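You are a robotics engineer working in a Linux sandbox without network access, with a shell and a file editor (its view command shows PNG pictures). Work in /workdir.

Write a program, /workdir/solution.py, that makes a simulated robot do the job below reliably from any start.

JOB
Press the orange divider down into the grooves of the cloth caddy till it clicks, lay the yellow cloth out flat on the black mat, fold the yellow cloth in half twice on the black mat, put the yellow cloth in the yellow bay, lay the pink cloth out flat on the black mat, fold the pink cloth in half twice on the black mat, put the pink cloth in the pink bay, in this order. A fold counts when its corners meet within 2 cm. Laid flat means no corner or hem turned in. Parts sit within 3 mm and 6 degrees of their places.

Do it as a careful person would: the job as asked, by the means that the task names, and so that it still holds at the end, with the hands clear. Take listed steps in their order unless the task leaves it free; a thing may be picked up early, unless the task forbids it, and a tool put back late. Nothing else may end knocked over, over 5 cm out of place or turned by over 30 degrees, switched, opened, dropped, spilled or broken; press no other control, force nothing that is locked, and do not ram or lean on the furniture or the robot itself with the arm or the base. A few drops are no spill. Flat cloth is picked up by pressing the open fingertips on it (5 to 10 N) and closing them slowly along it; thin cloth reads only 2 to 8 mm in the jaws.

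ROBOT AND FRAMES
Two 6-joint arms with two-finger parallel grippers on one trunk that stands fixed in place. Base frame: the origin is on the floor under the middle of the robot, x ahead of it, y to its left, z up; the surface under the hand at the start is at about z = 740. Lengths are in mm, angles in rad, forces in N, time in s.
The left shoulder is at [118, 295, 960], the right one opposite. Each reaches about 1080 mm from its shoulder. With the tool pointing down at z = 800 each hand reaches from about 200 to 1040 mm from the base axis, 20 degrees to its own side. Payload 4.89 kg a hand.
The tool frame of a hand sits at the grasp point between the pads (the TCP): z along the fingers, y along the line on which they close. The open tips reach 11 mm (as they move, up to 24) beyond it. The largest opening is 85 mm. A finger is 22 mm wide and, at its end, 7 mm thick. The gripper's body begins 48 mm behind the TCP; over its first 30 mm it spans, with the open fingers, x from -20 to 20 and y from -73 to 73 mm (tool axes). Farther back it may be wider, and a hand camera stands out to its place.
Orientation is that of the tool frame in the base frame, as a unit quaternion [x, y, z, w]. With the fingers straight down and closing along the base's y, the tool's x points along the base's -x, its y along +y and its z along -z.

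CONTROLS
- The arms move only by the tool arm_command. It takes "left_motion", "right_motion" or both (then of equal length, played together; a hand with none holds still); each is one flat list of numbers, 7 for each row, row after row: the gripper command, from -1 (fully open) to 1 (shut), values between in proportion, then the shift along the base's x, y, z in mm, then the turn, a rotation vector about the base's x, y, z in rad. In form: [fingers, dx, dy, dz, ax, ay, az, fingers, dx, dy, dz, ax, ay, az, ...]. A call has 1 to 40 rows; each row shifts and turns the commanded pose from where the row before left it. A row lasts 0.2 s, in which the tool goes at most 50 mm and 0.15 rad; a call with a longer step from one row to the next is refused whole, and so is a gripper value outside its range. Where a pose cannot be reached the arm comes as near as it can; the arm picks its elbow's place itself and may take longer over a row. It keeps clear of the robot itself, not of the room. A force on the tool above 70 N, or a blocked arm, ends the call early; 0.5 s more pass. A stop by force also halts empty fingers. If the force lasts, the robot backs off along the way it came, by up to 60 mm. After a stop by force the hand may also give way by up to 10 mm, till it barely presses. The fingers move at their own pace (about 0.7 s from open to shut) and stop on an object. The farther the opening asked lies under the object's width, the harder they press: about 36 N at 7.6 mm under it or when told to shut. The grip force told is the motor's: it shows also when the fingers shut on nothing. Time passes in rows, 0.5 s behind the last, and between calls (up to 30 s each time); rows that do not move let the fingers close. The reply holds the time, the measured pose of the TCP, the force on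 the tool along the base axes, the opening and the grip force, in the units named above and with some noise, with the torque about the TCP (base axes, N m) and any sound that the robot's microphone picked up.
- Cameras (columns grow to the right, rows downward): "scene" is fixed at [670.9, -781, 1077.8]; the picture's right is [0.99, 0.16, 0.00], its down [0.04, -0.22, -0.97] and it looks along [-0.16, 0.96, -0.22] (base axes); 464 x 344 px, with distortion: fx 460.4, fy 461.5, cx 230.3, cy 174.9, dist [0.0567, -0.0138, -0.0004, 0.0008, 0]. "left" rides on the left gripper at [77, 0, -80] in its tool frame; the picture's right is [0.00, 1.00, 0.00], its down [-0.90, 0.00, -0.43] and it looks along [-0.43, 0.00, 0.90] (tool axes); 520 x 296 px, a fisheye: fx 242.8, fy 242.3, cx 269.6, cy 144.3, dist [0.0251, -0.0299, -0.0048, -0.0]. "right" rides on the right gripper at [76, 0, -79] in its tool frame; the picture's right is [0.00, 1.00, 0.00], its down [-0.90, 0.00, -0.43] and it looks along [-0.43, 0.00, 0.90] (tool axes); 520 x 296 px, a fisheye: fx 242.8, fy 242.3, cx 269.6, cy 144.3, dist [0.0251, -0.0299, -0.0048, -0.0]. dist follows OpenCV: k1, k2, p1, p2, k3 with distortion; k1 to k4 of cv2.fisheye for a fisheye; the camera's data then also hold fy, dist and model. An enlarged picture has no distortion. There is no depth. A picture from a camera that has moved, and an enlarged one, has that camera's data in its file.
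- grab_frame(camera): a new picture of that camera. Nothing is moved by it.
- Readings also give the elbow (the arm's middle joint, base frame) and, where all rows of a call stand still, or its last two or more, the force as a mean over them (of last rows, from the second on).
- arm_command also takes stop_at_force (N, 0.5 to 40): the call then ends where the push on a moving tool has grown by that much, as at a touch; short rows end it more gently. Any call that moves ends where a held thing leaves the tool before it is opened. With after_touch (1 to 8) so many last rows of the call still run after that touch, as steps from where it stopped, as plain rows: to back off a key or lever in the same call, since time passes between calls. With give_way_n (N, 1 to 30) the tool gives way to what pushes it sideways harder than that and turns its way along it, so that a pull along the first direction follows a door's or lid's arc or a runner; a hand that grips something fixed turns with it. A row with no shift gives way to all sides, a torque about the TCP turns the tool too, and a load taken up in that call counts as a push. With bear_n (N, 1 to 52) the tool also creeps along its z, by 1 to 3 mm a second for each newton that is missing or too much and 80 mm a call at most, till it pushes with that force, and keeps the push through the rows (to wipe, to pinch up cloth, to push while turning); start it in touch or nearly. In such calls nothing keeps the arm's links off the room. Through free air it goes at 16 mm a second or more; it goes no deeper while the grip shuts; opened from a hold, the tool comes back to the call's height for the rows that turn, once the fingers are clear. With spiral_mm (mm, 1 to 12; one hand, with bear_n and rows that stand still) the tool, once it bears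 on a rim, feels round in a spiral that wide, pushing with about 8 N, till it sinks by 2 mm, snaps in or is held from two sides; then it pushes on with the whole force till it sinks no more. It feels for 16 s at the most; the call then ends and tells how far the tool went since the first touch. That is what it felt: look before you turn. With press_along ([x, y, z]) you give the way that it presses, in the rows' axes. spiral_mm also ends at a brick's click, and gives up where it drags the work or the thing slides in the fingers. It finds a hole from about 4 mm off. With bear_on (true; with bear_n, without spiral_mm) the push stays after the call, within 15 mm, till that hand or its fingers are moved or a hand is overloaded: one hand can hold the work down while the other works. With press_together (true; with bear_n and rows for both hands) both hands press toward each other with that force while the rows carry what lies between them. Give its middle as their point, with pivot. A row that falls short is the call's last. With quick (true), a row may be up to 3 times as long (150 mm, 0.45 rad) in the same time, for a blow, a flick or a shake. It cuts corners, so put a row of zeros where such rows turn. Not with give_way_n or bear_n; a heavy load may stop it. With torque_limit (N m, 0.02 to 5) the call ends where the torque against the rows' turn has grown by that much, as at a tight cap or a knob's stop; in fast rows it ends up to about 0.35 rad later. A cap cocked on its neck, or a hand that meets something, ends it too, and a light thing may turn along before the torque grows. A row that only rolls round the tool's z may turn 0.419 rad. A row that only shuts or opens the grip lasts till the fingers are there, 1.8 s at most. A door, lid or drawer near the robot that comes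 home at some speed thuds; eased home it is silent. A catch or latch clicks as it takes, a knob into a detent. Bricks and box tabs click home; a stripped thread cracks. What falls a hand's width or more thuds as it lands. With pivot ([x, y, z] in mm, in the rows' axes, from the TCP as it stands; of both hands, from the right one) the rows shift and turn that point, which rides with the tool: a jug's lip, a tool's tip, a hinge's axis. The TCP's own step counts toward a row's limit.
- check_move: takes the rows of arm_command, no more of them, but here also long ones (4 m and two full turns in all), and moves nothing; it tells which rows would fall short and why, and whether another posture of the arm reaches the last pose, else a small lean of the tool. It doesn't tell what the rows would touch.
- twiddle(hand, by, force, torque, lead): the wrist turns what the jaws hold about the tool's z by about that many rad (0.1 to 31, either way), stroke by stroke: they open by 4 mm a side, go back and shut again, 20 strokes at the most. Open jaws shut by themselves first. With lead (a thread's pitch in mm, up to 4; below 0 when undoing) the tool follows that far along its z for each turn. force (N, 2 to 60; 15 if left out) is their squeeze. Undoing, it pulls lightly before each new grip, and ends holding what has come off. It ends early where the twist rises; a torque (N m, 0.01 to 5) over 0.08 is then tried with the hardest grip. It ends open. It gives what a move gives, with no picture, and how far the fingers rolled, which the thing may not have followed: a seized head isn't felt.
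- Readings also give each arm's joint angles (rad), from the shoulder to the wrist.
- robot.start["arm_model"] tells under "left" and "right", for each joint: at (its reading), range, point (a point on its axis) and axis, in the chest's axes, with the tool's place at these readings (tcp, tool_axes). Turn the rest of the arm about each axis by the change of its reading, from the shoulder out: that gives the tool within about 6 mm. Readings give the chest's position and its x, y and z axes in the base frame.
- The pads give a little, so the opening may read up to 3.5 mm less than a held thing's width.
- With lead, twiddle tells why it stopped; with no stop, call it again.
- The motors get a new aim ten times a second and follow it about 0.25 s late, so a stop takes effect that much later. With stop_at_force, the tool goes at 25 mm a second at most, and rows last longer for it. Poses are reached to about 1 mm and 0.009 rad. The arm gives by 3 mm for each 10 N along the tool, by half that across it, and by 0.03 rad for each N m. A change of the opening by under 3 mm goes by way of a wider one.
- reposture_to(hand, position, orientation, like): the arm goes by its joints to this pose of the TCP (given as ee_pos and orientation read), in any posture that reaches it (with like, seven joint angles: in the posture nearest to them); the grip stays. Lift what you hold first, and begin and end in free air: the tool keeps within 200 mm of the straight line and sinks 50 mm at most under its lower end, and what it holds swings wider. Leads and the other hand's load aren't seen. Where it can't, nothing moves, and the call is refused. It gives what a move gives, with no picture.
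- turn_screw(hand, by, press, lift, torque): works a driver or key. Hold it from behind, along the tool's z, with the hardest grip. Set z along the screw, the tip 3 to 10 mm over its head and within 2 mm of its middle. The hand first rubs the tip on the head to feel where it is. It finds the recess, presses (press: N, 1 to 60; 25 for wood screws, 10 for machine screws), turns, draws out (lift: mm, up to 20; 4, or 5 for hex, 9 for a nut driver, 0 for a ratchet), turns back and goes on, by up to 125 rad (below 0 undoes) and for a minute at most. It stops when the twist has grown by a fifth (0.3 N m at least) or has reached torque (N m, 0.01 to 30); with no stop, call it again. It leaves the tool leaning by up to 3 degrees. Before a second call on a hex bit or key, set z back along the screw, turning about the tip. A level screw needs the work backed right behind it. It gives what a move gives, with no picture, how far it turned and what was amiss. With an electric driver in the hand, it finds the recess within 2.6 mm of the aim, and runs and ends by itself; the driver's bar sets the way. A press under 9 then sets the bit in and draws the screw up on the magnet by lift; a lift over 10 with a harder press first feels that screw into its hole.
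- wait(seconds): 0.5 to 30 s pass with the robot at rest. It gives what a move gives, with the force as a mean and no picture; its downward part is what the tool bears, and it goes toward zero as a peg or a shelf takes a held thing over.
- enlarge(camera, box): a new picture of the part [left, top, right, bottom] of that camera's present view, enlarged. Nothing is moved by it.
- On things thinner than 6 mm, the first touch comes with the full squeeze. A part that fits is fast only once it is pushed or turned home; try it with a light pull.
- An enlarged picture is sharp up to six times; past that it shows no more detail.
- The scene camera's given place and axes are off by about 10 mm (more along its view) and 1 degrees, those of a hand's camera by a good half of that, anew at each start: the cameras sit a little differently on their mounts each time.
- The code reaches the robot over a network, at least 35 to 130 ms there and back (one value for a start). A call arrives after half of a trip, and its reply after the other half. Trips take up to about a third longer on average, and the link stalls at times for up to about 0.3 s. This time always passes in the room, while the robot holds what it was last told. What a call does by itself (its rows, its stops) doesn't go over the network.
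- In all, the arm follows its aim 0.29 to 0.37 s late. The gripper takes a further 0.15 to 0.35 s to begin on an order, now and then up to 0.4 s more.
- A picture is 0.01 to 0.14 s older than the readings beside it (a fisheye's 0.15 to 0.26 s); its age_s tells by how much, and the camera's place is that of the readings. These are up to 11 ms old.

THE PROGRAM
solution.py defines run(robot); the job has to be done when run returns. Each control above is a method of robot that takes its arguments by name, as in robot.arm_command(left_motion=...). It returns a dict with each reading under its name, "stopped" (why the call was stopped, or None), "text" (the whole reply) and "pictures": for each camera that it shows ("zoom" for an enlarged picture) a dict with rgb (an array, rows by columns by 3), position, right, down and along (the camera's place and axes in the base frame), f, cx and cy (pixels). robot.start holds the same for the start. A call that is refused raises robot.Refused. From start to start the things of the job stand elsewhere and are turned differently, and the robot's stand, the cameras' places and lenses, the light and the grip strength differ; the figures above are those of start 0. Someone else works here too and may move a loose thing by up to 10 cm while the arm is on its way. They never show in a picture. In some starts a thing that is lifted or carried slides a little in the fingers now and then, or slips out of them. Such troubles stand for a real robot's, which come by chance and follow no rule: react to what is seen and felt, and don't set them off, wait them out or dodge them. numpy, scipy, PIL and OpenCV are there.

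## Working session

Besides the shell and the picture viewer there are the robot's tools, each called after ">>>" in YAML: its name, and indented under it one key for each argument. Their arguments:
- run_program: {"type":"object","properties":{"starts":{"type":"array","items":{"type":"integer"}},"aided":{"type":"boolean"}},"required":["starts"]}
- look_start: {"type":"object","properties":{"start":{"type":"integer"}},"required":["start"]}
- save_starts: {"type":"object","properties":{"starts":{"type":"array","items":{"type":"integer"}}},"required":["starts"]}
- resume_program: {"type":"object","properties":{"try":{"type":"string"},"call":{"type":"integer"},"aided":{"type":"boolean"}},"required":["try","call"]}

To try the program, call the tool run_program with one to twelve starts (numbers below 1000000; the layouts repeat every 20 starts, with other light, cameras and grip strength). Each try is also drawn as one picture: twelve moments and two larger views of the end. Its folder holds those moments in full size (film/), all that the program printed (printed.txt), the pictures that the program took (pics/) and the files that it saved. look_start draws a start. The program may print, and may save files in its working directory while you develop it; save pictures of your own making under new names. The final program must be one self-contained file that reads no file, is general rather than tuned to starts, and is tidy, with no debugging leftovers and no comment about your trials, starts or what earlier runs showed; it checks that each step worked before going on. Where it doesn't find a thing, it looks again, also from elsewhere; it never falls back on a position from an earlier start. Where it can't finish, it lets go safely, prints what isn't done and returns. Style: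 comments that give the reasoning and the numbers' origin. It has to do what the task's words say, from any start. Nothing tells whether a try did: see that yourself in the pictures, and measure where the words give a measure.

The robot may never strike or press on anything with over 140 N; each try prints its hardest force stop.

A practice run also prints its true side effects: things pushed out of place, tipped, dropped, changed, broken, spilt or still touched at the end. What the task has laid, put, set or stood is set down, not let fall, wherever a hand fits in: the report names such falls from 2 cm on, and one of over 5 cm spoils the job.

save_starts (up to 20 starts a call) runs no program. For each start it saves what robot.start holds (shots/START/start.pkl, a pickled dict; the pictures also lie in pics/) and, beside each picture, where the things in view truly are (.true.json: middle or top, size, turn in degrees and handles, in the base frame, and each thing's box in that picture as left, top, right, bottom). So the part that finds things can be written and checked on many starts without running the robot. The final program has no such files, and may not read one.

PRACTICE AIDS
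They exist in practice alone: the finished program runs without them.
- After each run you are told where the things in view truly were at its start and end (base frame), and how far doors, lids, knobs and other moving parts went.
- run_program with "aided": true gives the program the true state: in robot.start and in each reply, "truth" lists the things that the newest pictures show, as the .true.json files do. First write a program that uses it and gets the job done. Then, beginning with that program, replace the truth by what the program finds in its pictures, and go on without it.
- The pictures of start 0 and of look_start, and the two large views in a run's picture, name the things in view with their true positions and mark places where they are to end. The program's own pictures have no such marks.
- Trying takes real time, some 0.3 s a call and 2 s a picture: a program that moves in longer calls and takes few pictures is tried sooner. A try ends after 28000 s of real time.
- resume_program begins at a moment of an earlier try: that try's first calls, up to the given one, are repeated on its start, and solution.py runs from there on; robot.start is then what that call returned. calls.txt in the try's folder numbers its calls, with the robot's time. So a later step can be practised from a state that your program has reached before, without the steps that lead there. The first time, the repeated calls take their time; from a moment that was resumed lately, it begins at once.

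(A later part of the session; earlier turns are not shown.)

View /workdir/dev/m_bays.png

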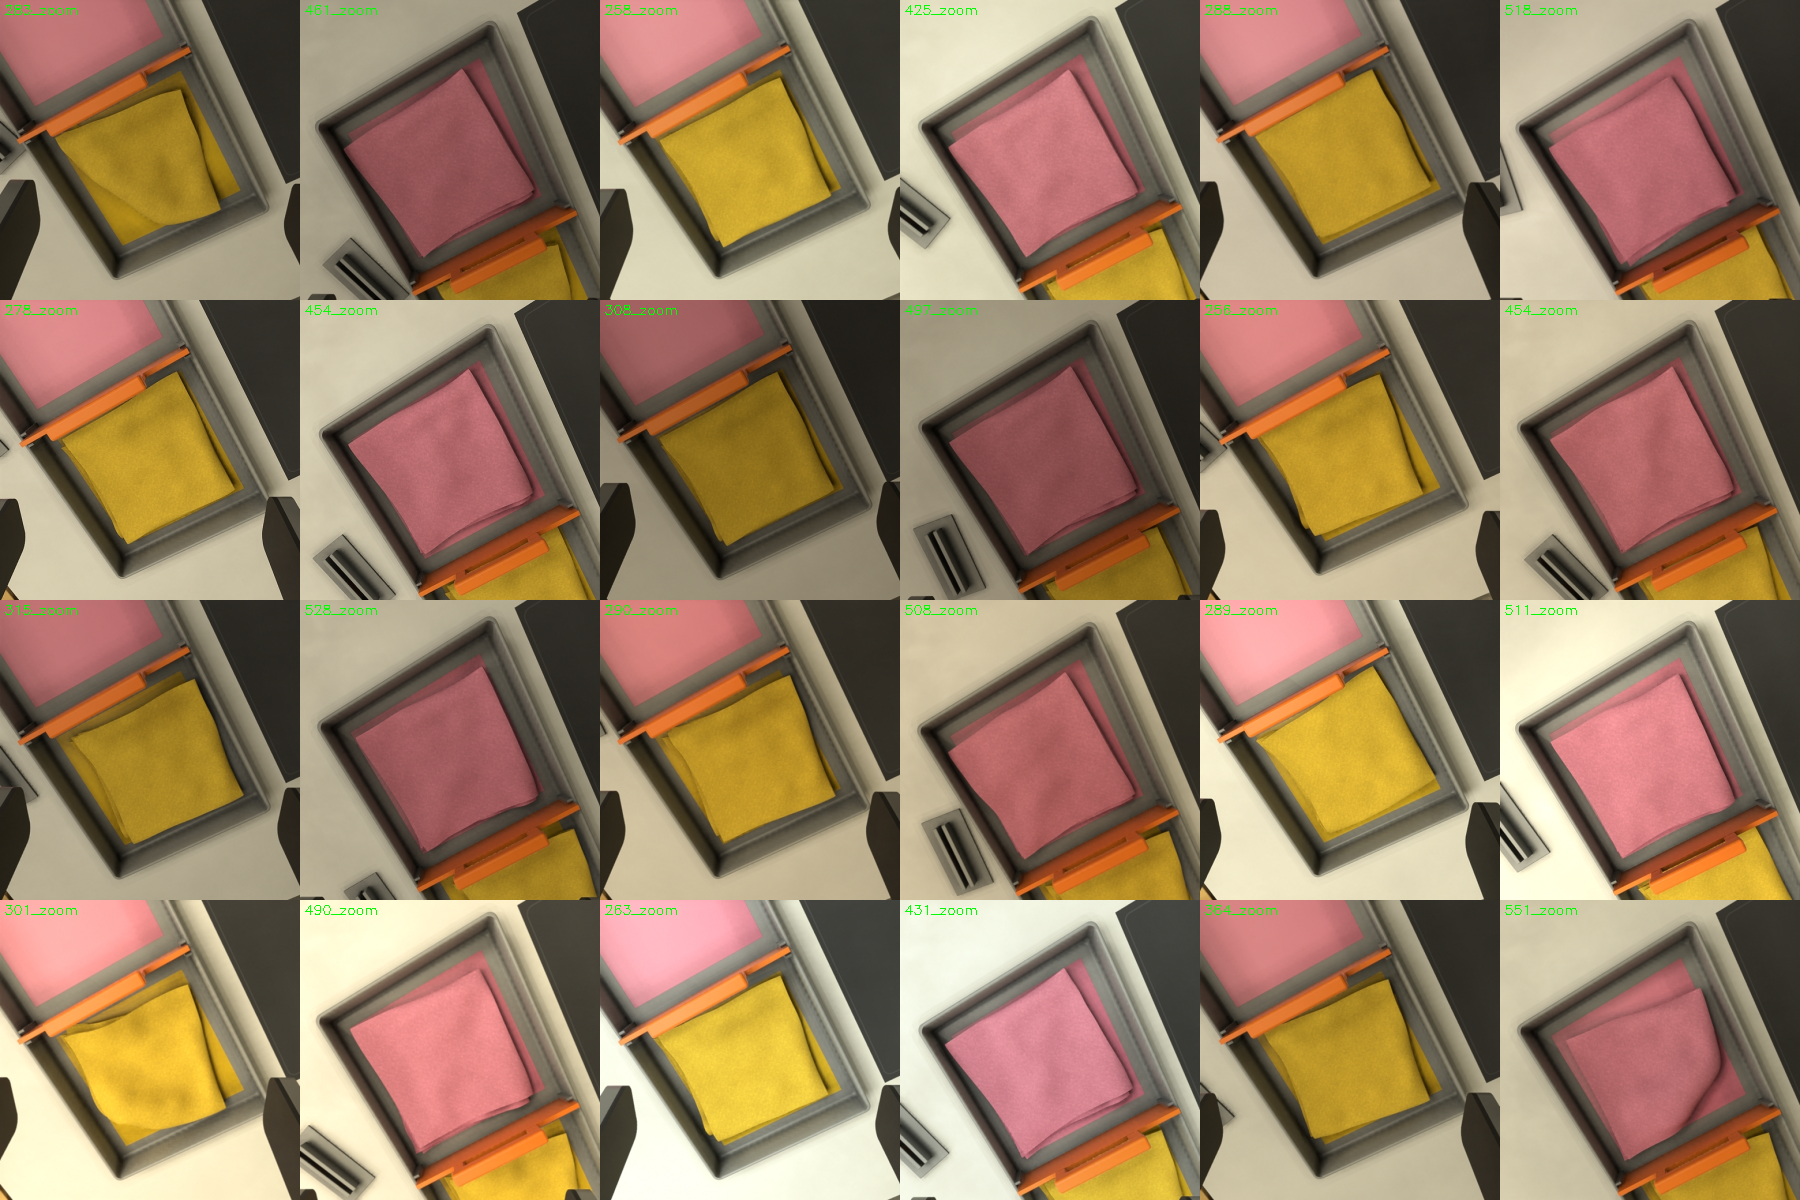

